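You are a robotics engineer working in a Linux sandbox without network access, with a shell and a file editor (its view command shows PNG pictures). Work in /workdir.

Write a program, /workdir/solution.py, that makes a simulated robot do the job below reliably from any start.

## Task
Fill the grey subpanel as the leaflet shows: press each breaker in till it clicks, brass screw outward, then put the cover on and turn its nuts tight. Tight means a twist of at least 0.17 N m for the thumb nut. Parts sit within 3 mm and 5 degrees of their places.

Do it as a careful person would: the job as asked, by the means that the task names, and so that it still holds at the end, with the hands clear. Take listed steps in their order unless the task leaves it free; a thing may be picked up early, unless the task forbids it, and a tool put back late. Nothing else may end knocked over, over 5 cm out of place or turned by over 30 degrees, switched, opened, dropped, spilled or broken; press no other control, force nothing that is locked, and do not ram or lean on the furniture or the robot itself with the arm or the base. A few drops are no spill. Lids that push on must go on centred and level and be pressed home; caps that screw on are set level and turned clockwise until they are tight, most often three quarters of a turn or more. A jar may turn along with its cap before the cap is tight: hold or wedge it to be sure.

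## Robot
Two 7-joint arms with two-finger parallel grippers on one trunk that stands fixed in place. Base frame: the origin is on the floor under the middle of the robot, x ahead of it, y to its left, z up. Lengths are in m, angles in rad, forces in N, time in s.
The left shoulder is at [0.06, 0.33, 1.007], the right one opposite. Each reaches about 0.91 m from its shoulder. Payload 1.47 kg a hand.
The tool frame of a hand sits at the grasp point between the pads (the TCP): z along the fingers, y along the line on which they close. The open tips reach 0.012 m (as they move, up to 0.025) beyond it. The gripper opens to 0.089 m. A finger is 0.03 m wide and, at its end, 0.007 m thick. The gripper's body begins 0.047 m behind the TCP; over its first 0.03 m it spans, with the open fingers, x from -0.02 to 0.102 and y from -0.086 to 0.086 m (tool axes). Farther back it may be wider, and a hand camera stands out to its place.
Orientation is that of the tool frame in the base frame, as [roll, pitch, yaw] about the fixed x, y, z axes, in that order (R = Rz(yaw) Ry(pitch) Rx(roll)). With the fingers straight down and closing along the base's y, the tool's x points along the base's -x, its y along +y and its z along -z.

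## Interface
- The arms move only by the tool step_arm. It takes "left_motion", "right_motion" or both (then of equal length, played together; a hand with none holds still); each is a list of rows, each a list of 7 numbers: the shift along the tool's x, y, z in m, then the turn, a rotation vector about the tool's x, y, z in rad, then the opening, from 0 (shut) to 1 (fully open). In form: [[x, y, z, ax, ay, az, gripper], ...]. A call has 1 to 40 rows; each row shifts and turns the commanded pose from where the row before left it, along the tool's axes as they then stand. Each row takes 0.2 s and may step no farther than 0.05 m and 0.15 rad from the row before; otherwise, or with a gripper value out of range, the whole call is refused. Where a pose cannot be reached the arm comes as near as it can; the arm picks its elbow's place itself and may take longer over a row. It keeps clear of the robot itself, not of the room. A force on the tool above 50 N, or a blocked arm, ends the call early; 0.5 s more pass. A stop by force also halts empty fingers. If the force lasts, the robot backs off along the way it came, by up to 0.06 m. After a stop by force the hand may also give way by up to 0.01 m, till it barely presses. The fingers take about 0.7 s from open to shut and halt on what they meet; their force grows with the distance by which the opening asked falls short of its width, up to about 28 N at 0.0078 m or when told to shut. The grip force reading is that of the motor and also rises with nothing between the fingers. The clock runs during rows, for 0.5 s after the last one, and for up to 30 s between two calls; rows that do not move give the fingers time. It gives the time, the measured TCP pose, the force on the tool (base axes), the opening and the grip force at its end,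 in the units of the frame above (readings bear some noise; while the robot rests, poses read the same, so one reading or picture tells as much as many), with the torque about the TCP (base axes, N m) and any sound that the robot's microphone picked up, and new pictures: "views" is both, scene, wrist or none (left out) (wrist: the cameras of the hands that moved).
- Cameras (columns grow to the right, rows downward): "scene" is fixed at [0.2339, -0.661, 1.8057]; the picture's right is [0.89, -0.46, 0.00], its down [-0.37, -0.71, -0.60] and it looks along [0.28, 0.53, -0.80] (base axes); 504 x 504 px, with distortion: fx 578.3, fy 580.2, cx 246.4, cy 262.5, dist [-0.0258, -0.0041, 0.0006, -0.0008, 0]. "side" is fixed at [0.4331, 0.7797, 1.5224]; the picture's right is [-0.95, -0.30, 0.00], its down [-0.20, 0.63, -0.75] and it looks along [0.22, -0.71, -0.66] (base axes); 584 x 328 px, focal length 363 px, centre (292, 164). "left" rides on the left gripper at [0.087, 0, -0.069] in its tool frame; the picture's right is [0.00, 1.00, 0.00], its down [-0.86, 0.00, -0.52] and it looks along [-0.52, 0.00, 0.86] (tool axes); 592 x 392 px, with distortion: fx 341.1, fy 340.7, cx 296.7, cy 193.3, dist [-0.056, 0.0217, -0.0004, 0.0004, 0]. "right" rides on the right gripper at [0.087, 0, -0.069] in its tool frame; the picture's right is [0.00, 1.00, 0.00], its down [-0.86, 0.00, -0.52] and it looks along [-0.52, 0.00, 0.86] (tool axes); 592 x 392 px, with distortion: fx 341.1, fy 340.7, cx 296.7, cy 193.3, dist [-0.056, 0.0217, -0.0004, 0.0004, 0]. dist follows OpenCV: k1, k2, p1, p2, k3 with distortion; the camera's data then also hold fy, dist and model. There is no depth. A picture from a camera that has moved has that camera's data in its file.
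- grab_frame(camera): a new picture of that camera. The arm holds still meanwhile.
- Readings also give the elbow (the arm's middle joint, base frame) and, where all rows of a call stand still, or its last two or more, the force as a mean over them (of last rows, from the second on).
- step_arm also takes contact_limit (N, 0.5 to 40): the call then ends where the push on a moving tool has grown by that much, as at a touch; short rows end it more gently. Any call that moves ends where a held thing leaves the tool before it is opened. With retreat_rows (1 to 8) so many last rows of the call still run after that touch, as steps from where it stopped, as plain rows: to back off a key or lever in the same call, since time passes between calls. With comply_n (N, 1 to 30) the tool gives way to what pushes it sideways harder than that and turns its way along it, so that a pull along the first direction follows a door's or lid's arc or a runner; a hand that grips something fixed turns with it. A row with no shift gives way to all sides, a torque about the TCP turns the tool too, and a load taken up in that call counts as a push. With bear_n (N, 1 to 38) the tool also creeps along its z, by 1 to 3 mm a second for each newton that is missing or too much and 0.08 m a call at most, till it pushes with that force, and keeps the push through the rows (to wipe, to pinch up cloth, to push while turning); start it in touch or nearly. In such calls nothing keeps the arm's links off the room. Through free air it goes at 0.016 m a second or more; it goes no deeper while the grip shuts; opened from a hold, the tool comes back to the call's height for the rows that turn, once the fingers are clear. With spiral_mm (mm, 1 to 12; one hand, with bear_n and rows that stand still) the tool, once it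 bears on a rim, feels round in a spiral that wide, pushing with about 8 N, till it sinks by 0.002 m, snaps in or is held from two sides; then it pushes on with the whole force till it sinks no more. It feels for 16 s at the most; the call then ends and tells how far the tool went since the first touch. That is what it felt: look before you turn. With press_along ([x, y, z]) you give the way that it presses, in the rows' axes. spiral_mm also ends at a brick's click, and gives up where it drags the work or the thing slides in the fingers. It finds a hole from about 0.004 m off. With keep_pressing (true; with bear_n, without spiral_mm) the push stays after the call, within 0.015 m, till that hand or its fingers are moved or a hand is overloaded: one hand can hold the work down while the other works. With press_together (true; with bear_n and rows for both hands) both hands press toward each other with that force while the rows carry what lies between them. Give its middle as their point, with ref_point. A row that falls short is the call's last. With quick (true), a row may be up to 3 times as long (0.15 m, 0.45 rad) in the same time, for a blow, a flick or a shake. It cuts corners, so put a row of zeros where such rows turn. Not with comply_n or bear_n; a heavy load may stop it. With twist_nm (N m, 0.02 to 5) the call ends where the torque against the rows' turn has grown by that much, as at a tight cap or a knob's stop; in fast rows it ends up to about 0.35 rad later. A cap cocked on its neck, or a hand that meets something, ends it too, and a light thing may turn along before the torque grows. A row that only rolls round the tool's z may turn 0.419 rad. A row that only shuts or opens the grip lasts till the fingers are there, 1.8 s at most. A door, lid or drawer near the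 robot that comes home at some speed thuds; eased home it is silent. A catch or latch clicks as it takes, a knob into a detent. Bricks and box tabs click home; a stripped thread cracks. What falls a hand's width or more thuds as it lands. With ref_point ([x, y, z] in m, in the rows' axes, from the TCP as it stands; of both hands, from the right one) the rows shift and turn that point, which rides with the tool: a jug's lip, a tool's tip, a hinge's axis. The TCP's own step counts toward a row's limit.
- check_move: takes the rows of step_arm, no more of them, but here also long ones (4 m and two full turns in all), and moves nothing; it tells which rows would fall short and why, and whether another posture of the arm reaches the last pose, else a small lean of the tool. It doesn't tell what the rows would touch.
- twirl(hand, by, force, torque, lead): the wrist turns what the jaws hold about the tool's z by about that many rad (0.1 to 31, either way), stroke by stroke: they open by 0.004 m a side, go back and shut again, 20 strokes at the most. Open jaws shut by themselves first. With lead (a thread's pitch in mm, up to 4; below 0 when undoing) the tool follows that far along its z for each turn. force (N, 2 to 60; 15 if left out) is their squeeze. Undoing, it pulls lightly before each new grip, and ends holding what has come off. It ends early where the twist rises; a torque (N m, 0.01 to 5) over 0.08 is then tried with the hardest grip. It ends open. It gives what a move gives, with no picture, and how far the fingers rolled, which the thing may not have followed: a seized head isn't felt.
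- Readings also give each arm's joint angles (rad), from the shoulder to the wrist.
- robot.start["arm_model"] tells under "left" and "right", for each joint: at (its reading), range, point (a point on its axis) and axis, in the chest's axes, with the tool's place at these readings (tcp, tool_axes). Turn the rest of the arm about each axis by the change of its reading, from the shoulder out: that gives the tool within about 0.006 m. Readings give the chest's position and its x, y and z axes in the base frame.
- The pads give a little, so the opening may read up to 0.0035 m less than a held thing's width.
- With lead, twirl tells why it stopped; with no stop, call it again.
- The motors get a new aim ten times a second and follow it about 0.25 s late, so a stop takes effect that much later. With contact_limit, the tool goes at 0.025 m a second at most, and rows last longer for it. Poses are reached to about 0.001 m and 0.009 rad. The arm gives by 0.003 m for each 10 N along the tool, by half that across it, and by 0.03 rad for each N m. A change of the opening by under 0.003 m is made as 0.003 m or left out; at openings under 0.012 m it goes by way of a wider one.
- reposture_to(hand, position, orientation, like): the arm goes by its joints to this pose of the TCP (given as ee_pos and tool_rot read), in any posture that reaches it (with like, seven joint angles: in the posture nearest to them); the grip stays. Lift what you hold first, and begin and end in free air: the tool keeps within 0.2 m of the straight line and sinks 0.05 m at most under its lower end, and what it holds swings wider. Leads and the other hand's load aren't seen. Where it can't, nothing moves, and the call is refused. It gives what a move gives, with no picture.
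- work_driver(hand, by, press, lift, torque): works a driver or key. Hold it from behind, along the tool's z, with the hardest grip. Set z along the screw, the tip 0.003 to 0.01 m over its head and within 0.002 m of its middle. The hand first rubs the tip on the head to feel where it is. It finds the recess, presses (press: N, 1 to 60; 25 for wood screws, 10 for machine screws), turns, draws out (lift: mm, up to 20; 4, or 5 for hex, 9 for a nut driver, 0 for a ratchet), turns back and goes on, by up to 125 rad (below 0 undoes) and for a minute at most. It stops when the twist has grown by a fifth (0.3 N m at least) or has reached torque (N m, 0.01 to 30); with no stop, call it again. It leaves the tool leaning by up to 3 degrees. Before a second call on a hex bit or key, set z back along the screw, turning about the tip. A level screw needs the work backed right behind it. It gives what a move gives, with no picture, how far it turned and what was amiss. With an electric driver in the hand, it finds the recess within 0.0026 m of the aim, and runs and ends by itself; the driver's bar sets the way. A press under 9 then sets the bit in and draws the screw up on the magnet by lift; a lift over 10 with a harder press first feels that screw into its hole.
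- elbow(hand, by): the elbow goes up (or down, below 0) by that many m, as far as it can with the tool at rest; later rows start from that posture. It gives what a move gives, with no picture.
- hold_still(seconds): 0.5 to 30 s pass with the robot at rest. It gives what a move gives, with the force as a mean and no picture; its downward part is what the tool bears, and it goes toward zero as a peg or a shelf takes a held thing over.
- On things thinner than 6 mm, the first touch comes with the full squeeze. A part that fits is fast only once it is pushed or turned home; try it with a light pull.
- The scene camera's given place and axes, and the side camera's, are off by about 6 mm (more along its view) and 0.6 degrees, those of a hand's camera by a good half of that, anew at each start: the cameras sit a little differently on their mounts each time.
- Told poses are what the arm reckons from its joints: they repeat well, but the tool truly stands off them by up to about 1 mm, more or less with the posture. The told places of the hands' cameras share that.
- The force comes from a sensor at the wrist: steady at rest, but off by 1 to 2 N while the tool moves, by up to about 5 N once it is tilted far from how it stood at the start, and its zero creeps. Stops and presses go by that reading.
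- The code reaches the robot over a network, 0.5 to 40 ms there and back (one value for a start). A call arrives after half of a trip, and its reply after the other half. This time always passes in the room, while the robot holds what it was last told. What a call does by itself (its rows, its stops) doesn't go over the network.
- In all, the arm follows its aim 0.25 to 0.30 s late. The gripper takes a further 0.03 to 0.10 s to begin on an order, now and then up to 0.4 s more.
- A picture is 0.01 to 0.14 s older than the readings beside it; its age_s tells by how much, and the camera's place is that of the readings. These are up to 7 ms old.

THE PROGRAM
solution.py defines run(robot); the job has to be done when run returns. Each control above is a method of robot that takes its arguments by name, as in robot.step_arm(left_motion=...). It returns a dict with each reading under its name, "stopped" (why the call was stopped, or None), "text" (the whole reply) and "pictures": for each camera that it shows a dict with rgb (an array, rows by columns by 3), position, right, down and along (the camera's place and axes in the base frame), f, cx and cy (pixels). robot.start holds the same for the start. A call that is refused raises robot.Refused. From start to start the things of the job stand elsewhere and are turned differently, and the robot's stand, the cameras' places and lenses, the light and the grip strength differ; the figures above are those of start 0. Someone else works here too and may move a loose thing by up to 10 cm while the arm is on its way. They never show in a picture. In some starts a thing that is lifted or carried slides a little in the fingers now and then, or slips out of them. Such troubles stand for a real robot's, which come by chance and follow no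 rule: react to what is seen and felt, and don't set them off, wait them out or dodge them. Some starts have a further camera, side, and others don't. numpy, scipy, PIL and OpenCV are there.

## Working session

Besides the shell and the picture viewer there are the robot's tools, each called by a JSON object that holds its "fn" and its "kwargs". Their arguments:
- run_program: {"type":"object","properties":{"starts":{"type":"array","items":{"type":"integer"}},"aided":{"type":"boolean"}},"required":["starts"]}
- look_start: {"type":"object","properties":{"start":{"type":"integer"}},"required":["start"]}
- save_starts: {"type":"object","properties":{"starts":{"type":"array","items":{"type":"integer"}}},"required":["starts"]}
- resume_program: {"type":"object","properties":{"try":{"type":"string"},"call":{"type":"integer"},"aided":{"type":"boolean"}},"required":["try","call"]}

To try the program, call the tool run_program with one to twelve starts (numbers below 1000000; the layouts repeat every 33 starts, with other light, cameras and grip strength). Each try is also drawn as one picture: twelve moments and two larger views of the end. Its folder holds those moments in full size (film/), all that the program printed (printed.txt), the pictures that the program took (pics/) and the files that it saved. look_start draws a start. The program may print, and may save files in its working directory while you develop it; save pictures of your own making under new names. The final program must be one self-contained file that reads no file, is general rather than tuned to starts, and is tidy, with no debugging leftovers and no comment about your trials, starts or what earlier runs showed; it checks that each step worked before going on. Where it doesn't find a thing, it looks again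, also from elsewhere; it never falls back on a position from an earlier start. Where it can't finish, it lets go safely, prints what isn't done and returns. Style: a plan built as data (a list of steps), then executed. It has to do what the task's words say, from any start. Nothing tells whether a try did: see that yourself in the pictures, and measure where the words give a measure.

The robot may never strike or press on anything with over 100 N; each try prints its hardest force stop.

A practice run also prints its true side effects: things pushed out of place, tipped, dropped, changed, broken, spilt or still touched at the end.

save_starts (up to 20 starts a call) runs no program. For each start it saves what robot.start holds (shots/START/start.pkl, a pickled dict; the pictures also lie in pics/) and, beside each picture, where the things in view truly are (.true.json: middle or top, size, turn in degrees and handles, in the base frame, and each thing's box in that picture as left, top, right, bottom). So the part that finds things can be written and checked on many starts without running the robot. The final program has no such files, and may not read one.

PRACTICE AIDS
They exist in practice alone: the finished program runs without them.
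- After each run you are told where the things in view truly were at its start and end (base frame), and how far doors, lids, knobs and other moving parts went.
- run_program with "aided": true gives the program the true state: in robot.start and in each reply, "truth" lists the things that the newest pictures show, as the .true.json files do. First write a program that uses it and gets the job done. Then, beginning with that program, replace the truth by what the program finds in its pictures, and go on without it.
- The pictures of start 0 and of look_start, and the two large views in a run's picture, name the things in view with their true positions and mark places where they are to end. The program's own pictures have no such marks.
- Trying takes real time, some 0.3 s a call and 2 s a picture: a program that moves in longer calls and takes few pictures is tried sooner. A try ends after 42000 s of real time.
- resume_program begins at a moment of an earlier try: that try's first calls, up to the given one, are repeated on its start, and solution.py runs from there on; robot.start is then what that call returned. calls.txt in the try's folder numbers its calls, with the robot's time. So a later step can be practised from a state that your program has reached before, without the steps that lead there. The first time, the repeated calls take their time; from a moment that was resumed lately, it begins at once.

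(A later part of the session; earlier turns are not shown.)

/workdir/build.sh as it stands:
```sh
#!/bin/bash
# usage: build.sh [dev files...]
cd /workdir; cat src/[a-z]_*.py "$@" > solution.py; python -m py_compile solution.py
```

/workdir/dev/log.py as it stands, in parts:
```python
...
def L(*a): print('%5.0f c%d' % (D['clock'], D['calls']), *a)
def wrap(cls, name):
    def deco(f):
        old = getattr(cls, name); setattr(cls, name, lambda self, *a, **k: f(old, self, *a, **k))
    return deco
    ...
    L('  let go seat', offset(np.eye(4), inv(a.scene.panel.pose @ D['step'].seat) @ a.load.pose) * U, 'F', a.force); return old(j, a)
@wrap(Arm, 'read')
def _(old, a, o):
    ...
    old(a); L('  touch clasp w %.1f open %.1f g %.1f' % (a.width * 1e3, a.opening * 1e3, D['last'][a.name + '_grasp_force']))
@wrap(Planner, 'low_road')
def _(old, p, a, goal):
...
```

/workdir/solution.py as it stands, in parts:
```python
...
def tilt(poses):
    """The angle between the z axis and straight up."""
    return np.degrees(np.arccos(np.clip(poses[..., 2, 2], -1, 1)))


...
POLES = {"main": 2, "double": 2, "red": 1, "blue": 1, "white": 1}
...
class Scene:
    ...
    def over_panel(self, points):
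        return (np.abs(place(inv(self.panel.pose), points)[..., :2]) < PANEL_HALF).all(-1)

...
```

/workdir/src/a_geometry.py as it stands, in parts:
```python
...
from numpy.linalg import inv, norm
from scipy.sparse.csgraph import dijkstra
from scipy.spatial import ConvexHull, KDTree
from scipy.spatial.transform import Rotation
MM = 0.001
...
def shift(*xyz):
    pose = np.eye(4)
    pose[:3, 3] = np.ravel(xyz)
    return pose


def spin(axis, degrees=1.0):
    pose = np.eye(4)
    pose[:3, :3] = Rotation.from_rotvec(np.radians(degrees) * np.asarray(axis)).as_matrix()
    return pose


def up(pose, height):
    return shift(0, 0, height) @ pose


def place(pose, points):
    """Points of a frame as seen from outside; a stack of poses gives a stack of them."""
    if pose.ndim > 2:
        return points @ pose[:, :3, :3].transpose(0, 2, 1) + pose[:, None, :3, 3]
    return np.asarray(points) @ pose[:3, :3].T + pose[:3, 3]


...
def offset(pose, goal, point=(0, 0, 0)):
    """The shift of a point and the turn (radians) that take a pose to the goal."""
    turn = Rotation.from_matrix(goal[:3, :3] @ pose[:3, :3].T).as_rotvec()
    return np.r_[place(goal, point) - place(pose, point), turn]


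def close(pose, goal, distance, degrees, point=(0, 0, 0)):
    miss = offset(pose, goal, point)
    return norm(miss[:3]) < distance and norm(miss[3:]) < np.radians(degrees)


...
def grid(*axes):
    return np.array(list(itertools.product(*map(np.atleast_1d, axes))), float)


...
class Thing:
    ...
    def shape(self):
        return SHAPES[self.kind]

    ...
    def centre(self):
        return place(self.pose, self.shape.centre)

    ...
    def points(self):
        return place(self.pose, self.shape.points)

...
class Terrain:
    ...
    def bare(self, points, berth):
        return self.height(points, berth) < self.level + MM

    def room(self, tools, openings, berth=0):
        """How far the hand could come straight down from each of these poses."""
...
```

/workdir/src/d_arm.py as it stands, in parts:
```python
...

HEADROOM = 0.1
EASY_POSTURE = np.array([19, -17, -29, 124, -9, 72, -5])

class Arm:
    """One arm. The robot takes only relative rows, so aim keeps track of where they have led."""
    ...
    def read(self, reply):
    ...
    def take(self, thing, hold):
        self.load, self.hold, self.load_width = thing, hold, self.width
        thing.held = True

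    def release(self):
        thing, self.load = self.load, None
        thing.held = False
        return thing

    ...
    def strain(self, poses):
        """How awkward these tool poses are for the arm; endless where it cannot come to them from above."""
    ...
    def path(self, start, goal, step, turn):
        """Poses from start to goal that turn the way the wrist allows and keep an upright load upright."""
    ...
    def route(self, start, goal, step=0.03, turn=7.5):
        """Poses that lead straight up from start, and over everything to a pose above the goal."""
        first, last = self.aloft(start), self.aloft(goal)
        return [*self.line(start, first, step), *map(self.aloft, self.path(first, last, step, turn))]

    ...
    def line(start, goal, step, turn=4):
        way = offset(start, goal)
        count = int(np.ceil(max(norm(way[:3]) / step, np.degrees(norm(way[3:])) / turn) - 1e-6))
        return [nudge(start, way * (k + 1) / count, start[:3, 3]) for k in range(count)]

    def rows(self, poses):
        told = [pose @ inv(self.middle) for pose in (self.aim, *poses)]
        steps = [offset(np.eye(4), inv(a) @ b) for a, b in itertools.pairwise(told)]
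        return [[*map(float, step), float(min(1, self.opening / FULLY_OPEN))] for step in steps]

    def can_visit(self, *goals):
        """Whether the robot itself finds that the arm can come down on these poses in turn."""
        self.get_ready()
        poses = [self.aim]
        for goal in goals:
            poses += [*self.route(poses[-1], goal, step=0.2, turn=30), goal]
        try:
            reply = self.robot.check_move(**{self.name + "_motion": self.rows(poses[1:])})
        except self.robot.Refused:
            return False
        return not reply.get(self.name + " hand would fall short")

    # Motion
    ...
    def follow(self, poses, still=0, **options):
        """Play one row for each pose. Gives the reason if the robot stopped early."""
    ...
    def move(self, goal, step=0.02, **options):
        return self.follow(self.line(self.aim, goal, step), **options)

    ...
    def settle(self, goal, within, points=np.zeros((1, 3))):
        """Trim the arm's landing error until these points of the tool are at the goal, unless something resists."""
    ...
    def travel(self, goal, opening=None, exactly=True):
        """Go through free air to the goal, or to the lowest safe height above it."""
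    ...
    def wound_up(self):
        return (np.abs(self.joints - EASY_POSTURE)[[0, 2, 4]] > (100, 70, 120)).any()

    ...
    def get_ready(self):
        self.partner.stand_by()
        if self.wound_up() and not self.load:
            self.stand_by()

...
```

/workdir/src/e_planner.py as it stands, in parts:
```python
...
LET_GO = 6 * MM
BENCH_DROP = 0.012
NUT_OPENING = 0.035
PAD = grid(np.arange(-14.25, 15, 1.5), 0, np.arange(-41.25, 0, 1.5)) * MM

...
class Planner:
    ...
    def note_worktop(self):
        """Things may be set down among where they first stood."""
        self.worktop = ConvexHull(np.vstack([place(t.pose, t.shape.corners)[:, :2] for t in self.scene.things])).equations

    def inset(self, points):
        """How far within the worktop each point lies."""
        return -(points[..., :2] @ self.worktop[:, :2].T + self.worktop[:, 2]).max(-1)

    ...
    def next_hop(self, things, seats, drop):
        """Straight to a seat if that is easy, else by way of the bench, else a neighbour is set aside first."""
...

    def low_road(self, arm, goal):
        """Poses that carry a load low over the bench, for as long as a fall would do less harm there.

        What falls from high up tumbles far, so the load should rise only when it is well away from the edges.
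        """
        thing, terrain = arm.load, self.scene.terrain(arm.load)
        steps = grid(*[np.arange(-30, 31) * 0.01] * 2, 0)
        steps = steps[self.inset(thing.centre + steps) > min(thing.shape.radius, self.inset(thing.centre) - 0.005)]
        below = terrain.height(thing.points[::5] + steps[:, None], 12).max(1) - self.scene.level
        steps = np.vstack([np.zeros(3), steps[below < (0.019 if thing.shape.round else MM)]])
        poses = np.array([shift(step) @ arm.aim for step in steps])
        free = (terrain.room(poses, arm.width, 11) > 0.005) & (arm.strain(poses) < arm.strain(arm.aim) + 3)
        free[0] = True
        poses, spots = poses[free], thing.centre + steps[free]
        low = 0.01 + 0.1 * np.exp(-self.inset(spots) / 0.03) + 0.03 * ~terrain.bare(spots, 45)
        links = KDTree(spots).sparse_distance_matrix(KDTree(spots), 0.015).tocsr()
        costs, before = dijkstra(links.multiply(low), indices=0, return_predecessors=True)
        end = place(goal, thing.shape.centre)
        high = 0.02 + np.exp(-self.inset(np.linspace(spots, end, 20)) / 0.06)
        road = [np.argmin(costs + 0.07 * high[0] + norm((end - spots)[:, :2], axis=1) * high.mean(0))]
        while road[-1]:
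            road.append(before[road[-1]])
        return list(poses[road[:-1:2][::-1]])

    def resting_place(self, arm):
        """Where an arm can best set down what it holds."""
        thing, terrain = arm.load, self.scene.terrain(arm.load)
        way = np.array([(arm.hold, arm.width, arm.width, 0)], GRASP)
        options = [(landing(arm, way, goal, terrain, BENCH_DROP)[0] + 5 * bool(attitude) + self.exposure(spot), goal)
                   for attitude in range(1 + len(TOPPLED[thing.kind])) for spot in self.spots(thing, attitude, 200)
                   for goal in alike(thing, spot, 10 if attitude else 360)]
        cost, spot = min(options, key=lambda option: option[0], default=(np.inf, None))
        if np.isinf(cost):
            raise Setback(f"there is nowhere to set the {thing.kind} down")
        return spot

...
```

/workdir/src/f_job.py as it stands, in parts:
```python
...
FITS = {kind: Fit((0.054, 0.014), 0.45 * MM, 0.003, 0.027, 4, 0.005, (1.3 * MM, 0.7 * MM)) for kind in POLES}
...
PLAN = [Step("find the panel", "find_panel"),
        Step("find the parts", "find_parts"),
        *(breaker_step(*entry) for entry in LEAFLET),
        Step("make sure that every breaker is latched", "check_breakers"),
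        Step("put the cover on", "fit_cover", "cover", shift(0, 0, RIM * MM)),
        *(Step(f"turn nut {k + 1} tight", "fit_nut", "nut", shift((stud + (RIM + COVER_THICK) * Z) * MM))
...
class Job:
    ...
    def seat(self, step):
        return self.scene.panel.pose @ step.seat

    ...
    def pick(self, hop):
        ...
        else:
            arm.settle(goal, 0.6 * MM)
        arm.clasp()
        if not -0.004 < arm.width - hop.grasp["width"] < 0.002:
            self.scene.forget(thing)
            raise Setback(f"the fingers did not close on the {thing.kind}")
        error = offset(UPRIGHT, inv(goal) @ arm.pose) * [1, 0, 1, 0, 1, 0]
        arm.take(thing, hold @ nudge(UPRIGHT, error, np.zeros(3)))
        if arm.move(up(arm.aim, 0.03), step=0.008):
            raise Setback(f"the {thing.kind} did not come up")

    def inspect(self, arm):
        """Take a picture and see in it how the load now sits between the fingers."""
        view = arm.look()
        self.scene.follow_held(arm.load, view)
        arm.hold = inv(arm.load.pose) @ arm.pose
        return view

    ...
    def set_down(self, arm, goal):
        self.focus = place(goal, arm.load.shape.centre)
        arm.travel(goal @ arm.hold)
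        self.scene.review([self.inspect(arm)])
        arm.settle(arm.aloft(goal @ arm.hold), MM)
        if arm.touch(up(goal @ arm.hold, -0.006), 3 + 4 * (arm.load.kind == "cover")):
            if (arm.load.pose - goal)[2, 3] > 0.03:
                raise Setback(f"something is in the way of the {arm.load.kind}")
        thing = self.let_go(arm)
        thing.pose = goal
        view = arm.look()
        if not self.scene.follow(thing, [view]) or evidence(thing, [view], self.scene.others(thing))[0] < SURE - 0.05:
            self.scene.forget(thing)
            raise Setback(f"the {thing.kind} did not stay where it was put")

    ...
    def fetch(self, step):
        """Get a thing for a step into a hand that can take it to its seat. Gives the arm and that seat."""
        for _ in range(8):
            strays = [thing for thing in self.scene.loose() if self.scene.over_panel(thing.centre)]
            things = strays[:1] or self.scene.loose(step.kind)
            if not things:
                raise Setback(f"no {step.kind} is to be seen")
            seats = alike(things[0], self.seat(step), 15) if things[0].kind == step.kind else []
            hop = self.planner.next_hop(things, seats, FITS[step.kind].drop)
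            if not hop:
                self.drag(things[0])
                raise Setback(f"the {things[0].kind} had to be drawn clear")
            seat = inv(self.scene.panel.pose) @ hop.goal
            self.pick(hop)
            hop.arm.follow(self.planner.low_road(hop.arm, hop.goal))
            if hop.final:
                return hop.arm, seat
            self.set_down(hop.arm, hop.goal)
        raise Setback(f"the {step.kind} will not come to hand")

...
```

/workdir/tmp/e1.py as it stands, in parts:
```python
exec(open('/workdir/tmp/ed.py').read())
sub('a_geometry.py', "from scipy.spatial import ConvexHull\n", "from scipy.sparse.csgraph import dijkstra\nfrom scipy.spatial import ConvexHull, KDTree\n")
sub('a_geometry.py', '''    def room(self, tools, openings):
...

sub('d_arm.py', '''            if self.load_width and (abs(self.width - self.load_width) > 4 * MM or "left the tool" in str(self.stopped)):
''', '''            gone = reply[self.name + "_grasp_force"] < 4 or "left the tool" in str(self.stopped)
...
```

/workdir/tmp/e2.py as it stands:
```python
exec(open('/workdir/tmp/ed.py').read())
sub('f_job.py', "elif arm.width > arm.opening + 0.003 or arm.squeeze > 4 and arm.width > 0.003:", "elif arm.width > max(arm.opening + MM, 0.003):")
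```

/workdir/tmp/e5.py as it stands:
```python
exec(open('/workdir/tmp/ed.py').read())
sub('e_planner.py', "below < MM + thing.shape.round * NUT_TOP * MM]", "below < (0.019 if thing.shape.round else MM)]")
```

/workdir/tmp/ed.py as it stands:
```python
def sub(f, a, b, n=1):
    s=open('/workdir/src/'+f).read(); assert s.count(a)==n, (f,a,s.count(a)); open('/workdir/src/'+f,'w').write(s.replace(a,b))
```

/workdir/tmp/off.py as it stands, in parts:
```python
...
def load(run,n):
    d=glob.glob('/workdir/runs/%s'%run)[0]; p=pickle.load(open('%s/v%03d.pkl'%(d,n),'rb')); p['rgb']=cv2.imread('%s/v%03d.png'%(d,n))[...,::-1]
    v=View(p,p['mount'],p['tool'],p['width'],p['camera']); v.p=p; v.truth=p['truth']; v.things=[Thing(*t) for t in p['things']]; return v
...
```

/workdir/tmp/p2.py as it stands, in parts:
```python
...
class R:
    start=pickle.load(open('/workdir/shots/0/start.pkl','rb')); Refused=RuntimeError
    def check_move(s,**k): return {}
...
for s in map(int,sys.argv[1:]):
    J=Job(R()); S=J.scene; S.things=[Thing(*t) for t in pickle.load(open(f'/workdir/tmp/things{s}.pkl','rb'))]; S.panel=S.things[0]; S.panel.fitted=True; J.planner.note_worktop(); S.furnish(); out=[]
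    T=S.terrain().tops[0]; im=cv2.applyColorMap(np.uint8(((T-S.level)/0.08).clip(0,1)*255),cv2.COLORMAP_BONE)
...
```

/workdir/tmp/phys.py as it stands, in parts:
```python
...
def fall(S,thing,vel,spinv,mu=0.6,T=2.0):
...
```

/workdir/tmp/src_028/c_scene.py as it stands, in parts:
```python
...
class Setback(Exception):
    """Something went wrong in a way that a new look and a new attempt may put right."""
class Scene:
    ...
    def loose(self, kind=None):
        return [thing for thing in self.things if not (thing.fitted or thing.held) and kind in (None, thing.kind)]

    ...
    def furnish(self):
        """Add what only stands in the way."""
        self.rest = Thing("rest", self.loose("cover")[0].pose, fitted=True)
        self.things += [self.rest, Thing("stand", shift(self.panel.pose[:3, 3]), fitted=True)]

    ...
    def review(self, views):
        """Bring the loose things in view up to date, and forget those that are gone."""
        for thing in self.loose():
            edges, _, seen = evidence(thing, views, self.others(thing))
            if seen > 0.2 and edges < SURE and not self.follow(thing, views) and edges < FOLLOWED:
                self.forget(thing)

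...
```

```bash
cd /workdir; for s in 301 308 307; do grep -A14 LOST runs/036_start$s/log.txt | grep -E "LOST|forget|found" | cut -c1-140; done; cat tmp/phys.py; cat tmp/ej.py
```

```text
  401 c239   LOST red at [649.3  35.3 876.6] w 24.8>22.4 g 0.0 stopped in row 13 (right hand): the held thing left the tool
  402 c240   forget red [649.   35.5 876.9] truth[  21.   -45.5 -101.9] tilt 90
  421 c248   v52 found red [669.4 -10.9 775.1] tilt 90 trust 0.73/0.6 truth[ 0.6  0.9 -0.1] tilt 90 real 801
  421 c248   forget red [669.4 -10.9 775.1] truth[ 0.6  0.9 -0.1] tilt 90
  458 c254   v55 found red [670.2 -10.7 775.4] tilt 90 trust 0.76/0.6 truth[-0.2  0.7 -0.4] tilt 90 real 861
  496 c257   forget red [670.2 -10.7 775.4] truth[-0.2  0.7 -0.4] tilt 90
 1003 c466   LOST red at [ 565.2 -259.4  806.5] w 24.8>22.7 g 0.1 stopped in row 4 (right hand): the held thing left the tool;
 1004 c467   forget red [ 565.3 -259.5  806.5] truth[ -8.3   1.5 -30.5] tilt 0
 1025 c476   v108 found red [ 557.6 -258.9  775.9] tilt 0 trust 0.90/0.6 truth[-0.6  0.9  0.1] tilt 0 real 1585
 1025 c476   forget red [ 557.6 -258.9  775.9] truth[-0.6  0.9  0.1] tilt 0
 1067 c484   v111 found red [ 557.7 -258.8  775.7] tilt 0 trust 0.92/0.6 truth[-0.7  0.8  0.3] tilt 0 real 1641
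 1686 c911   LOST white at [ 673.9 -271.4  806.6] w 24.8>22.4 g 0.1 stopped in row 5 (right hand): the held thing left the tool;
 1686 c912   forget white [ 673.8 -271.2  806.5] truth[-66.8 -63.8 -31.5] tilt 0
 1704 c921   v175 found white [ 607.5 -335.7  776.2] tilt 0 trust 0.87/0.6 truth[-0.5  0.7 -1.2] tilt 0 real 2427
 1704 c921   forget white [ 607.5 -335.7  776.2] truth[-0.5  0.7 -1.2] tilt 0
 1749 c929   v178 found white [ 607.6 -335.3  775.3] tilt 0 trust 0.86/0.6 truth[-0.6  0.3 -0.3] tilt 0 real 2482
  215 c103   LOST double at [671.7  89.9 876.6] w 50.1>48.4 g 0.1 stopped in row 13 (left hand): the held thing left the tool;
  216 c104   forget double [671.9  90.1 876.8] truth[-110.9   73.9 -111.8] tilt 90
  236 c112   v34 found double [560.6 164.  764.6] tilt 90 trust 0.73/0.6 truth[ 0.4 -0.   0.4] tilt 90 real 610
  236 c112   forget double [560.6 164.  764.6] truth[ 0.4 -0.   0.4] tilt 90
  282 c120   v37 found double [560.6 164.2 765.2] tilt 90 trust 0.79/0.6 truth[ 0.4 -0.2 -0.2] tilt 90 real 662
  519 c261   LOST red at [ 666.9 -245.7  876.2] w 24.8>22.4 g 0.1 stopped in row 4 (right hand): the held thing left the tool;
  520 c262   forget red [ 666.9 -245.7  876.2] truth[  6.1 -60.3 -94.2] tilt 73
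  537 c270   v59 found red [ 672.7 -306.4  781.1] tilt 72 trust 0.75/0.7 truth[0.3 0.4 0.9] tilt 73 real 973
  537 c270   forget red [ 672.7 -306.4  781.1] truth[0.3 0.4 0.9] tilt 73
 1004 c545   LOST blue at [ 712.7 -271.2  876.3] w 24.8>22.4 g 0.1 stopped in row 16 (right hand): the held thing left the tool
 1005 c546   forget blue [ 712.8 -271.2  876.2] truth[  -4.8  -10.8 -100.2] tilt 0
 1030 c556   v105 found blue [ 707.6 -281.6  775.4] tilt 0 trust 0.81/0.6 truth[ 0.4 -0.4  0.6] tilt 0 real 1529
 1030 c556   forget blue [ 707.6 -281.6  775.4] truth[ 0.4 -0.4  0.6] tilt 0
 1073 c564   v108 found blue [ 708.  -281.4  775.8] tilt 0 trust 0.77/0.6 truth[ 0.  -0.6  0.2] tilt 0 real 1585
  481 c270   LOST red at [ 686.8 -298.9  875.9] w 24.8>22.8 g 0.0 stopped in row 5 (right hand): the held thing left the tool;
  483 c271   forget red [ 686.8 -299.1  875.8] truth[ -19.8  -53.9 -123.8] tilt 90
  503 c279   forget blue [ 690.1 -443.9  776.3] truth[-111.1  123.9   -0.3] tilt 0
  503 c279   forget white [ 696.2 -380.9  776.4] truth[  4.8 -48.1 -24.4] tilt 90
  503 c279   v58 found red [ 667.7 -352.8  752.6] tilt 90 trust 0.81/0.6 truth[-0.7 -0.2 -0.6] tilt 90 real 910
  503 c279   v58 found white [ 701.4 -428.1  753.7] tilt 90 trust 0.71/0.6 truth[-0.4 -0.9 -1.7] tilt 90 real 987
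  573 c308   forget red [ 667.7 -352.8  752.6] truth[-0.7 -0.2 -0.6] tilt 90
 1096 c584   LOST blue at [ 705.8 -187.7  875.1] w 24.8>22.3 g 0.1 stopped in row 4 (right hand): the held thing left the tool;
 1098 c585   forget blue [ 705.8 -187.5  875.1] truth[ 68.2 -11.5 -97.1] tilt 90
 1119 c593   v118 found blue [ 773.8 -198.6  778.2] tilt 90 trust 0.69/0.6 truth[ 0.2 -0.4 -0.2] tilt 90 real 1748
 1196 c624   forget blue [ 773.8 -198.6  778.2] truth[ 0.2 -0.4 -0.2] tilt 90
 1243 c631   v135 found blue [ 774.1 -198.6  777.9] tilt 90 trust 0.75/0.6 truth[-0.1 -0.4  0.1] tilt 90 real 1946
# my own rough physical model, for plausible resting poses after a fall
import mujoco, numpy as np
from scipy.spatial.transform import Rotation
def fall(S,thing,vel,spinv,mu=0.6,T=2.0):
    assets={}; bodies=''; free=[]
    for i,t in enumerate(S.things):
        for k,sol in enumerate(t.shape.solids): assets[f'{t.kind}{k}']='<mesh name="%s%d" vertex="%s"/>'%(t.kind,k,' '.join('%.5f'%x for x in sol.ravel()))
        q=Rotation.from_matrix(t.pose[:3,:3]).as_quat()[[3,0,1,2]]; loose=t is thing or (not t.fitted and t.kind!='cover' and np.linalg.norm((t.centre-thing.centre)[:2])<0.2)
        pos=t.pose[:3,3].copy()
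        if loose and t is not thing: pos[2]=S.level+0.0001
        dens={'nut':7000,'cover':2000}.get(t.kind,900)
        bodies+='<body pos="%s" quat="%s">%s%s</body>'%(' '.join(map(str,pos)),' '.join(map(str,q)),'<freejoint/>'*bool(loose),''.join('<geom type="mesh" mesh="%s%d" density="%d"/>'%(t.kind,k,dens) for k in range(len(t.shape.solids))))
        if loose: free.append(t)
    m=mujoco.MjModel.from_xml_string('<mujoco><option timestep="0.001" cone="elliptic"><flag multiccd="enable"/></option><default><geom friction="%f 0.002 0.0001" solref="0.005 0.7"/></default><asset>%s</asset><worldbody><geom type="box" pos="1 0 %f" size="0.503 0.5 0.02"/>%s</worldbody></mujoco>'%(mu,''.join(assets.values()),S.level-0.02,bodies))
    d=mujoco.MjData(m); k=free.index(thing); d.qvel[6*k:6*k+6]=np.r_[vel,spinv]
    mujoco.mj_step(m,d,int(T*1000))
    for k,t in enumerate(free):
        p=np.eye(4); p[:3,3]=d.qpos[7*k:7*k+3]; p[:3,:3]=Rotation.from_quat(d.qpos[7*k+3:7*k+7][[1,2,3,0]]).as_matrix(); t.pose=p
# own rough model: a breaker slides out between two servo-driven pads
import sys, mujoco, numpy as np
sys.path.insert(0, '/workdir/tmp'); from sol_now import SHAPES, leaning, shift, spin, tip, place, MM
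from scipy.spatial.transform import Rotation
sh = SHAPES['red']
def model(lean, cx, damp, tc, mu, h):
    T = leaning(0, lean); corner = place(T, [-0.015, 0, 0]); q = Rotation.from_matrix(T[:3, :3]).as_quat()[[3, 0, 1, 2]]
    pos = np.array([cx, 0, 0.040]) - corner
    ass = ''.join('<mesh name="m%d" vertex="%s"/>' % (k, ' '.join('%.5f' % x for x in s.ravel())) for k, s in enumerate(sh.solids))
    f = lambda v: ' '.join(map(str, v))
    pads = ''.join(f'<body gravcomp="1"><joint name="j{k}" type="slide" axis="0 {s} 0" damping="15" armature="0.05"/><geom name="p{k}" priority="1" type="box" size="0.015 0.0035 0.021" pos="0 {s*0.0035} -0.021" mass="0.03" friction="1 0.005 0.0001" condim="4" solref="0.005 1"/></body>' for k, s in enumerate((-1, 1)))
    return mujoco.MjModel.from_xml_string(f'''<mujoco><option timestep="0.002" cone="elliptic" integrator="implicitfast"><flag multiccd="enable"/></option><default><geom friction="{mu} 0.002 0.0001" solref="{tc} {damp}"/></default><asset>{ass}</asset><worldbody><geom name="t" type="box" size="2 2 0.02" pos="0 0 {-0.02-h}"/>
<body><freejoint/>{''.join('<geom type="mesh" mesh="m%d" density="900"/>' % k for k in range(len(sh.solids)))}</body><body pos="{f(pos)}" quat="{f(q)}">{pads}</body></worldbody>
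<equality><joint joint1="j0" joint2="j1" solref="0.005 1"/></equality><actuator><position joint="j0" kp="14000" forcerange="-28 28"/><position joint="j1" kp="14000" forcerange="-28 28"/></actuator></mujoco>''')
def trial(rng, under, cx, h, damp, tc, mu):
    m = model(25, cx + rng.normal() * 0.001, damp, tc, mu, h); d = mujoco.MjData(m)
    d.qpos[7:] = 0.01245; d.ctrl[:] = max(0, 0.01245 - abs(under) / 2000); d.qpos[2] = rng.normal() * 0.002; mujoco.mj_step(m, d, 60)
    m.geom_friction[-2:] = [rng.uniform(0.002, 0.01), 1e-5, 1e-5]
    if under < 0: d.ctrl[:] = 0.016; d.qvel[3:6] = rng.normal(size=3) * 0.3
    w = 0
    for _ in range(120):
        mujoco.mj_step(m, d, 5)
        if not w and d.qpos[2] < -0.034: w = np.linalg.norm(d.qvel[3:6]); v = -d.qvel[2]; d.qvel[3:6] += rng.normal(size=3) * 0.6; d.qvel[1] += 0.12 * (rng.random() < 0.5)
    c = d.xipos[1]; return np.hypot(c[0], c[1]) * 1000, d.xmat[1][8] > 0.9, w, v if w else 0
if __name__ == '__main__':
  for damp, tc, mu in ((1, 0.005, 0.6), (0.75, 0.005, 0.8)):
    print('damp', damp)
    for under, cx, h in [(30, -8, 100), (30, -8, 80), (30, -8, 40), (2, -8, 100), (2, -8, 80), (2, -8, 40), (3, -8, 100), (1.2, -8, 100)]:
        rng = np.random.default_rng(0); r = np.array([trial(rng, under, cx * MM, h * MM, damp, tc, mu) for _ in range(200)])
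        print(under, cx, h, 'dist', np.percentile(r[:, 0], [50, 75, 90, 97, 100]).round(), 'upright %.2f spin %.1f v %.2f' % tuple(r[:, 1:].mean(0)))
```

```bash
cd /workdir; cp -r src tmp/src_036; cat > tmp/e6.py <<'EOF'
exec(open('/workdir/tmp/ed.py').read())
sub('a_geometry.py', "from scipy.sparse.csgraph import dijkstra\n", "from scipy.sparse import csr_matrix\nfrom scipy.sparse.csgraph import dijkstra\n")
sub('d_arm.py', "HEADROOM = 0.1\n", "LIFT, HEADROOM = 0.03, 0.1   # above the bare bench, and over everything on it\n")
sub('d_arm.py', '''    def can_visit(self, *goals):
        """Whether the robot itself finds that the arm can come down on these poses in turn."""
        self.get_ready()
        poses = [self.aim]
        for goal in goals:
            poses += [*self.route(poses[-1], goal, step=0.2, turn=30), goal]
        try:
            reply = self.robot.check_move(**{self.name + "_motion": self.rows(poses[1:])})
        except self.robot.Refused:
            return False
        return not reply.get(self.name + " hand would fall short")
''', '''    def can_follow(self, poses):
        """Whether the robot itself finds that the arm can pass through these poses."""
        some = poses[::-int(np.ceil(len(poses) / 40))][::-1]
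        try:
            reply = self.robot.check_move(**{self.name + "_motion": self.rows(some)})
        except self.robot.Refused:
            return False
        return not reply.get(self.name + " hand would fall short")

    def can_visit(self, *goals):
        """Whether the arm can come down on these poses in turn."""
        self.get_ready()
        poses = [self.aim]
        for goal in goals:
            poses += [*self.route(poses[-1], goal, step=0.2, turn=30), goal]
        return self.can_follow(poses[1:])
''')
sub('d_arm.py', "[[0, 2, 4]] > (100, 70, 120))", "[[0, 2, 4, 5]] > (100, 70, 120, 100))")
s=open('/workdir/src/e_planner.py').read()
a=s.index('    def low_road'); b=s.index('    def resting_place')
new='''    def stations(self, arm, goal):
        """Where a load may be on its way to a goal: tool poses, their spots, turns and levels, and a fall's harm.

        What falls from high up tumbles far and knocks its neighbours over, at worst off the bench.
        """
        thing, terrain, level = arm.load, self.scene.terrain(arm.load), self.scene.level
        ends = np.array([thing.centre, place(goal, thing.shape.centre)])[:, :2]
        spots = ends[0] + grid(*[np.arange(-80, 81) * CELL] * 2)
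        detour = norm(spots[:, None] - ends, axis=2).sum(1) - norm(ends[0] - ends[1])
        spots = spots[(detour < 0.2) & (self.inset(spots) > min(thing.shape.radius, self.inset(ends).min() - CELL))]
        harm = 0.03 + np.exp(-self.inset(spots) / 0.05) + 0.1 * ~terrain.bare(spots, 60)
        moves = np.array([shift(*spot, level) for spot in spots])
        most = max(arm.strain(arm.aim), arm.strain(goal @ arm.hold)) + 3
        for turn, tool in enumerate([arm.aim, *arm.path(arm.aim, goal @ arm.hold, np.inf, 15)]):
            pose = tool @ inv(arm.hold)
            pose = shift(-np.r_[place(pose, thing.shape.centre)[:2], place(pose, thing.shape.corners)[:, 2].min()]) @ pose
            tools = moves @ pose @ arm.hold
            high = (arm.strain(tools) < most) | (norm(spots - ends[0], axis=1) < 2 * CELL) & (turn == 0)
            below = terrain.height(place(moves @ pose, thing.shape.points[::5]), 12).max(1) - level
            low = high & (below < (0.019 if thing.shape.round else MM))
            low[low] = terrain.room(up(tools[low], LIFT), arm.width, 11) > 0.005
            if turn == 0 and thing.points[:, 2].min() < level + 0.005:
                low[norm(spots - ends[0], axis=1).argmin()] = True
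            for aloft, (free, height) in enumerate([(low, LIFT), (high, (arm.aloft(tools[0]) - tools[0])[2, 3])]):
                keys = np.c_[spots, np.tile([turn * CELL, aloft * 1.79 * CELL], (len(spots), 1))]
                yield up(tools[free], height), keys[free], harm[free] * (1 if aloft else 0.1)

    def road(self, arm, goal):
        """The poses by which a load goes, from just above where it lies to above a goal, with the least risk."""
        poses, keys, harm = map(np.concatenate, zip(*self.stations(arm, goal)))
        a, b = KDTree(keys).query_pairs(1.8 * CELL, output_type="ndarray").T
        lengths = norm(poses[a, :3, 3] - poses[b, :3, 3], axis=1) + 2 * np.abs(keys[a, 2] - keys[b, 2])
        links = csr_matrix((lengths * np.maximum(harm[a], harm[b]), (a, b)), (len(keys),) * 2)
        first = norm(keys[:, :3] - [*arm.load.centre[:2], 0], axis=1).argmin()
        costs, before = dijkstra(links, directed=False, indices=first, return_predecessors=True)
        miss = norm(keys[:, :3] - [*place(goal, arm.load.shape.centre)[:2], keys[:, 2].max()], axis=1)
        nodes = [np.argmin(costs + 10 * miss + 0.3 * poses[:, 2, 3])]
        while nodes[0] != first:
            nodes.insert(0, before[nodes[0]])
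        legs = [list(leg) for _, leg in itertools.groupby(nodes, key=lambda node: keys[node, 3])]
        corners = [up(arm.aim, LIFT), *(poses[node] for leg in legs for node in leg[::2] + leg[-1:])]
        return [pose for start, end in itertools.pairwise(corners) for pose in arm.line(start, end, 0.03, 7.6)]

'''
open('/workdir/src/e_planner.py','w').write(s[:a]+new+s[b:])
sub('e_planner.py', "BENCH_DROP = 0.012\n", "BENCH_DROP = 0.012\nCELL = 0.01\n")
sub('f_job.py', '''        if arm.move(up(arm.aim, 0.03), step=0.008):
            raise Setback(f"the {thing.kind} did not come up")
''', '''
    def carry(self, arm, goal):
        road = self.planner.road(arm, goal)
        if arm.move(up(arm.aim, LIFT), step=0.008):
            raise Setback(f"the {arm.load.kind} did not come up")
        if road and arm.can_follow(road) and arm.follow(road, still=1):
            raise Setback(f"the {arm.load.kind} met something on its way")
        if not close(arm.pose, arm.aim, 0.008, 4):
            arm.aim = arm.pose
''')
sub('f_job.py', "hop.arm.follow(self.planner.low_road(hop.arm, hop.goal))", "self.carry(hop.arm, hop.goal)")
sub('f_job.py', '''        arm.travel(goal @ arm.hold)
        self.scene.review([self.inspect(arm)])
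        arm.settle(arm.aloft(goal @ arm.hold), MM)
''', '''        if not close(arm.load.pose, up(goal, LIFT), 1.2 * CELL, 3):
            arm.travel(goal @ arm.hold)
        height = (arm.load.pose - goal)[2, 3]
        self.scene.review([self.inspect(arm)])
        arm.settle(up(goal @ arm.hold, height), MM)
''')
EOF
python tmp/e6.py; ./build.sh
cat > tmp/p3.py <<'EOF'
# offline: plan all hops once and cache them
import sys,pickle,time
sys.path.insert(0,'/workdir'); from solution import *
class R:
    start=pickle.load(open('/workdir/shots/0/start.pkl','rb')); Refused=RuntimeError
    def check_move(s,**k): return {}
Arm.get_ready=lambda a:None
def job(s):
    J=Job(R()); S=J.scene; S.things=[Thing(*t) for t in pickle.load(open(f'/workdir/tmp/things{s}.pkl','rb'))]; S.panel=S.things[0]; S.panel.fitted=True; J.planner.note_worktop(); S.furnish(); return J
if __name__=='__main__':
  for s in map(int,sys.argv[1:]):
    J=job(s); S=J.scene; hops=[]
    for n,st in enumerate(PLAN[2:]):
        if not st.kind: continue
        for i in range(5):
            turns=range(0,360,15) if st.kind=="nut" else [0]
            h=J.planner.next_hop(S.loose(st.kind),[J.seat(st)@spin(Z,a) for a in turns],FITS[st.kind].drop)
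            hops.append((n,J.arms.index(h.arm),S.things.index(h.thing),h.thing.pose.copy(),h.grasp['hold'].copy(),float(h.grasp['width']),h.goal,h.final))
            h.thing.pose=h.goal
            if h.final: h.thing.fitted=True; break
    pickle.dump(hops,open(f'/workdir/tmp/hops{s}.pkl','wb'))
EOF
cat > tmp/p4.py <<'EOF'
import sys; sys.path.insert(0,'/workdir/tmp'); from p3 import *
np.set_printoptions(precision=2,suppress=True,linewidth=170)
ims=[]
for s in map(int,sys.argv[1:]):
    J=job(s); S=J.scene; out=[]; roads=[]
    T=S.terrain().tops[0]; im=cv2.applyColorMap(np.uint8(((T-S.level)/0.16).clip(0,1)*255),cv2.COLORMAP_BONE)
    px=lambda p:(int((p[1]+.75)*1000),int((p[0]-.25)*1000))
    cv2.rectangle(im,px((.495,-.5)),px((1,.5)),(0,255,255),1)
    for n,ai,ti,pose,hold,w,goal,final in pickle.load(open(f'/workdir/tmp/hops{s}.pkl','rb')):
        a=J.arms[ai]; t=S.things[ti]; t.pose=pose; a.aim=a.pose=pose@hold; a.width=w; a.take(t,hold)
        t0=time.time(); road=J.planner.road(a,goal); dt=time.time()-t0
        P=[up(pose,LIFT)]+[p@inv(hold) for p in road]; roads.append(P); pts=[place(p,t.shape.centre) for p in P]; hi=[place(p,t.shape.corners)[:,2].min()>S.level+0.05 for p in P]
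        for k in range(1,len(P)):
            cv2.line(im,px(pts[k-1]),px(pts[k]),(0,0,255) if hi[k] else (0,255,0) if final else (255,255,0),1+hi[k])
            if norm(offset(P[k-1],P[k])[3:])>0.02: cv2.circle(im,px(pts[k]),3,(0,128,255) if hi[k] else (255,255,255),-1)
        miss=offset(P[-1],goal,t.shape.centre)
        out.append('%s%s:%d/%d(%.0f %.0f°,%.0fs)'%(t.kind[0],'' if final else '*',sum(hi),len(road),norm(miss[:2])*1e3,norm(miss[3:])*57,dt))
        a.release(); t.pose=goal; t.fitted=final
    pickle.dump(roads,open(f'/workdir/tmp/roads{s}.pkl','wb'))
    print(s,*out); ims.append(im[220:680,220:1280][::-1,::-1])
cv2.imwrite('/workdir/tmp/a.png',np.vstack(ims[:3]))
EOF
(python tmp/p3.py 200 201 202 203 204 & python tmp/p3.py 205 206 207 208 209; wait); time python tmp/p4.py 200 203 205
```

```text
200 m:12/17(2 0°,1s) d:15/42(4 0°,1s) d*:0/15(3 0°,1s) d:17/29(5 0°,1s) r*:14/23(5 0°,1s) r:15/27(2 0°,1s) r*:0/16(4 0°,1s) r:19/25(5 0°,1s) r:15/30(3 0°,1s) r:13/19(3 0°,1s) b*:0/16(5 0°,1s) b:18/34(4 0°,1s) b:10/15(3 0°,1s) b:22/24(6 0°,1s) b:9/20(3 0°,1s) w:13/42(0 0°,1s) w:12/22(6 0°,1s) c:18/18(5 0°,1s) n:7/22(3 0°,1s) n:7/16(5 0°,1s) n:8/28(5 0°,1s) n:7/32(6 0°,1s)
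203 m:13/16(3 0°,1s) d*:4/21(2 0°,1s) d:11/25(1 0°,1s) d*:0/20(6 0°,1s) d:17/29(4 0°,1s) r*:0/14(6 0°,1s) r:18/34(5 0°,1s) r*:8/23(6 0°,1s) r:13/29(4 0°,1s) r:16/23(5 0°,1s) r:25/31(3 0°,1s) b*:25/40(3 0°,1s) b:10/22(5 0°,1s) b:10/17(3 0°,1s) b:13/24(2 0°,1s) b:18/25(2 0°,1s) w:13/40(4 0°,1s) w:11/20(3 0°,1s) c:18/18(4 0°,1s) n:7/25(4 0°,1s) n:6/22(5 0°,1s) n:9/23(2 0°,1s) n:7/25(3 0°,1s)
205 m:14/16(6 0°,1s) d*:0/17(3 0°,1s) d:17/33(3 0°,1s) d*:0/12(3 0°,1s) d:18/29(2 0°,1s) r*:0/16(4 0°,1s) r:20/32(2 0°,1s) r*:9/28(2 0°,1s) r:15/32(4 0°,1s) r:15/20(5 0°,1s) r:16/21(2 0°,1s) b*:0/18(5 0°,1s) b:19/32(4 0°,1s) b:8/11(2 0°,1s) b:13/20(5 0°,1s) b:18/23(2 0°,1s) w*:0/16(2 0°,1s) w:11/26(2 0°,1s) w:12/22(4 0°,1s) c:18/18(4 0°,1s) n:7/17(1 0°,1s) n:7/19(4 0°,1s) n:10/24(5 0°,1s) n:7/25(6 0°,1s)
real	1m3.836s
user	1m10.396s
sys	0m0.370s
```

View /workdir/tmp/a.png

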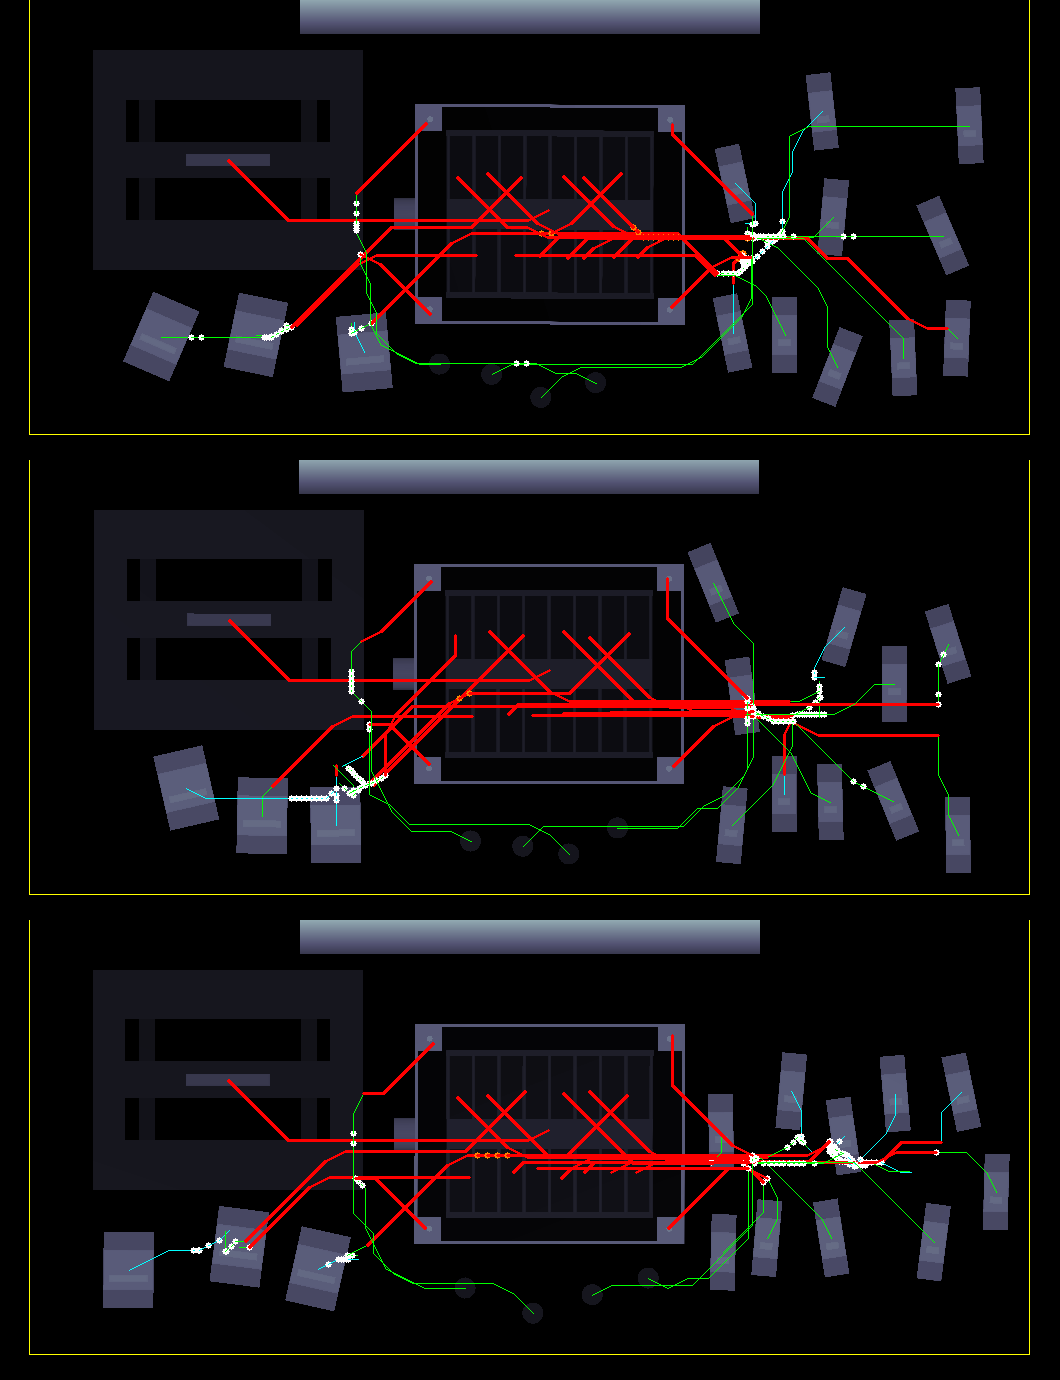

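```bash
cd /workdir; cp solution.py tmp/sol_mc.py; python tmp/p4.py 201 202 204 206 207 208 209 | cut -c1-60; cat > tmp/mc2.py <<'EOF'
import sys; sys.path.insert(0,'/workdir/tmp')
exec(open('/workdir/tmp/p3.py').read().replace('from solution','from sol_mc').split("if __name__")[0])
from phys import fall
rng=np.random.default_rng(1); res=[]
for rep in range(6):
  for s in range(200,210):
    J=job(s); S=J.scene; roads=pickle.load(open(f'/workdir/tmp/roads{s}.pkl','rb'))
    for (n,ai,ti,pose,hold,w,goal,final),P in zip(pickle.load(open(f'/workdir/tmp/hops{s}.pkl','rb')),roads):
        t=S.things[ti]; saved=[x.pose for x in S.things]
        for _ in range(0 if t.kind=='cover' else 6):
            k=rng.integers(1,len(P)); t.pose=P[k]; c=t.centre; v=(c-place(P[k-1],t.shape.centre))/0.2; high=place(P[k],t.shape.corners)[:,2].min()>S.level+0.05
            fall(S,t,v-[0,0,0.3],rng.normal(size=3)*(4 if t.kind=='nut' else 1.8),T=1.6 if t.kind=='nut' else 1.0)
            off=[x.kind for x in S.things if x.centre[2]<S.level-0.01 or (x.kind in POLES or x.kind=='nut') and x.centre[0]>0.93]
            others=sum(tilt(x.pose)>30 for x in S.things if x is not t)
            res.append((s,n,t.kind,final,high,c,t.centre,tilt(t.pose),off,others,bool(S.over_panel(c)),bool(S.over_panel(t.centre))))
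            for x,p in zip(S.things,saved): x.pose=p
        t.pose=goal; t.fitted=final
    pickle.dump(res,open('/workdir/tmp/mc2.pkl','wb'))
EOF
nohup nice python tmp/mc2.py > tmp/mc2.out 2>&1 &
python - <<'EOF'
s=open('/workdir/dev/log.py').read()
a=s.index("@wrap(Planner, 'low_road')"); b=s.index("@wrap(Arm, 'read')",a)
s=s[:a]+'''@wrap(Planner, 'road')
def _(old, p, a, goal):
    r = old(p, a, goal); hi = [place(q @ inv(a.hold), a.load.shape.corners)[:, 2].min() > p.scene.level + 0.05 for q in r]
    L('  touch road', sum(hi), len(r), 'rise at', place(r[hi.index(True)] @ inv(a.hold), a.load.shape.centre) * 1000 if any(hi) else None); return r
@wrap(Job, 'carry')
def _(old, j, a, goal):
    old(j, a, goal); m = offset(a.load.pose, goal, a.load.shape.centre) * U
    if norm(m[:2]) > 12 or norm(m[3:]) > 4: L('  ROAD SHORT', m, a.joints.round())
'''+s[b:]
open('/workdir/dev/log.py','w').write(s)
EOF
./build.sh dev/log.py; sleep 30; cat tmp/mc2.out
```

```text
201 m:14/17(3 0°,1s) d:11/37(3 0°,1s) d*:0/21(3 0°,1s) d:17/
202 m:14/17(4 0°,1s) d*:0/16(3 0°,1s) d:11/27(2 0°,1s) d*:0/
204 m:14/17(5 0°,1s) d*:0/21(1 0°,1s) d:11/25(4 0°,1s) d*:0/
206 m:13/18(1 0°,1s) d:16/42(5 0°,1s) d:17/44(4 0°,1s) r*:0/
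207 m:13/20(2 0°,1s) d*:0/15(5 0°,1s) d:11/28(5 0°,1s) d*:0/
208 m:14/16(3 0°,1s) d*:0/16(3 0°,1s) d:16/32(6 0°,1s) d*:0/
209 m:12/17(5 0°,1s) d:11/36(2 0°,1s) d:16/44(5 0°,1s) r*:0/
```

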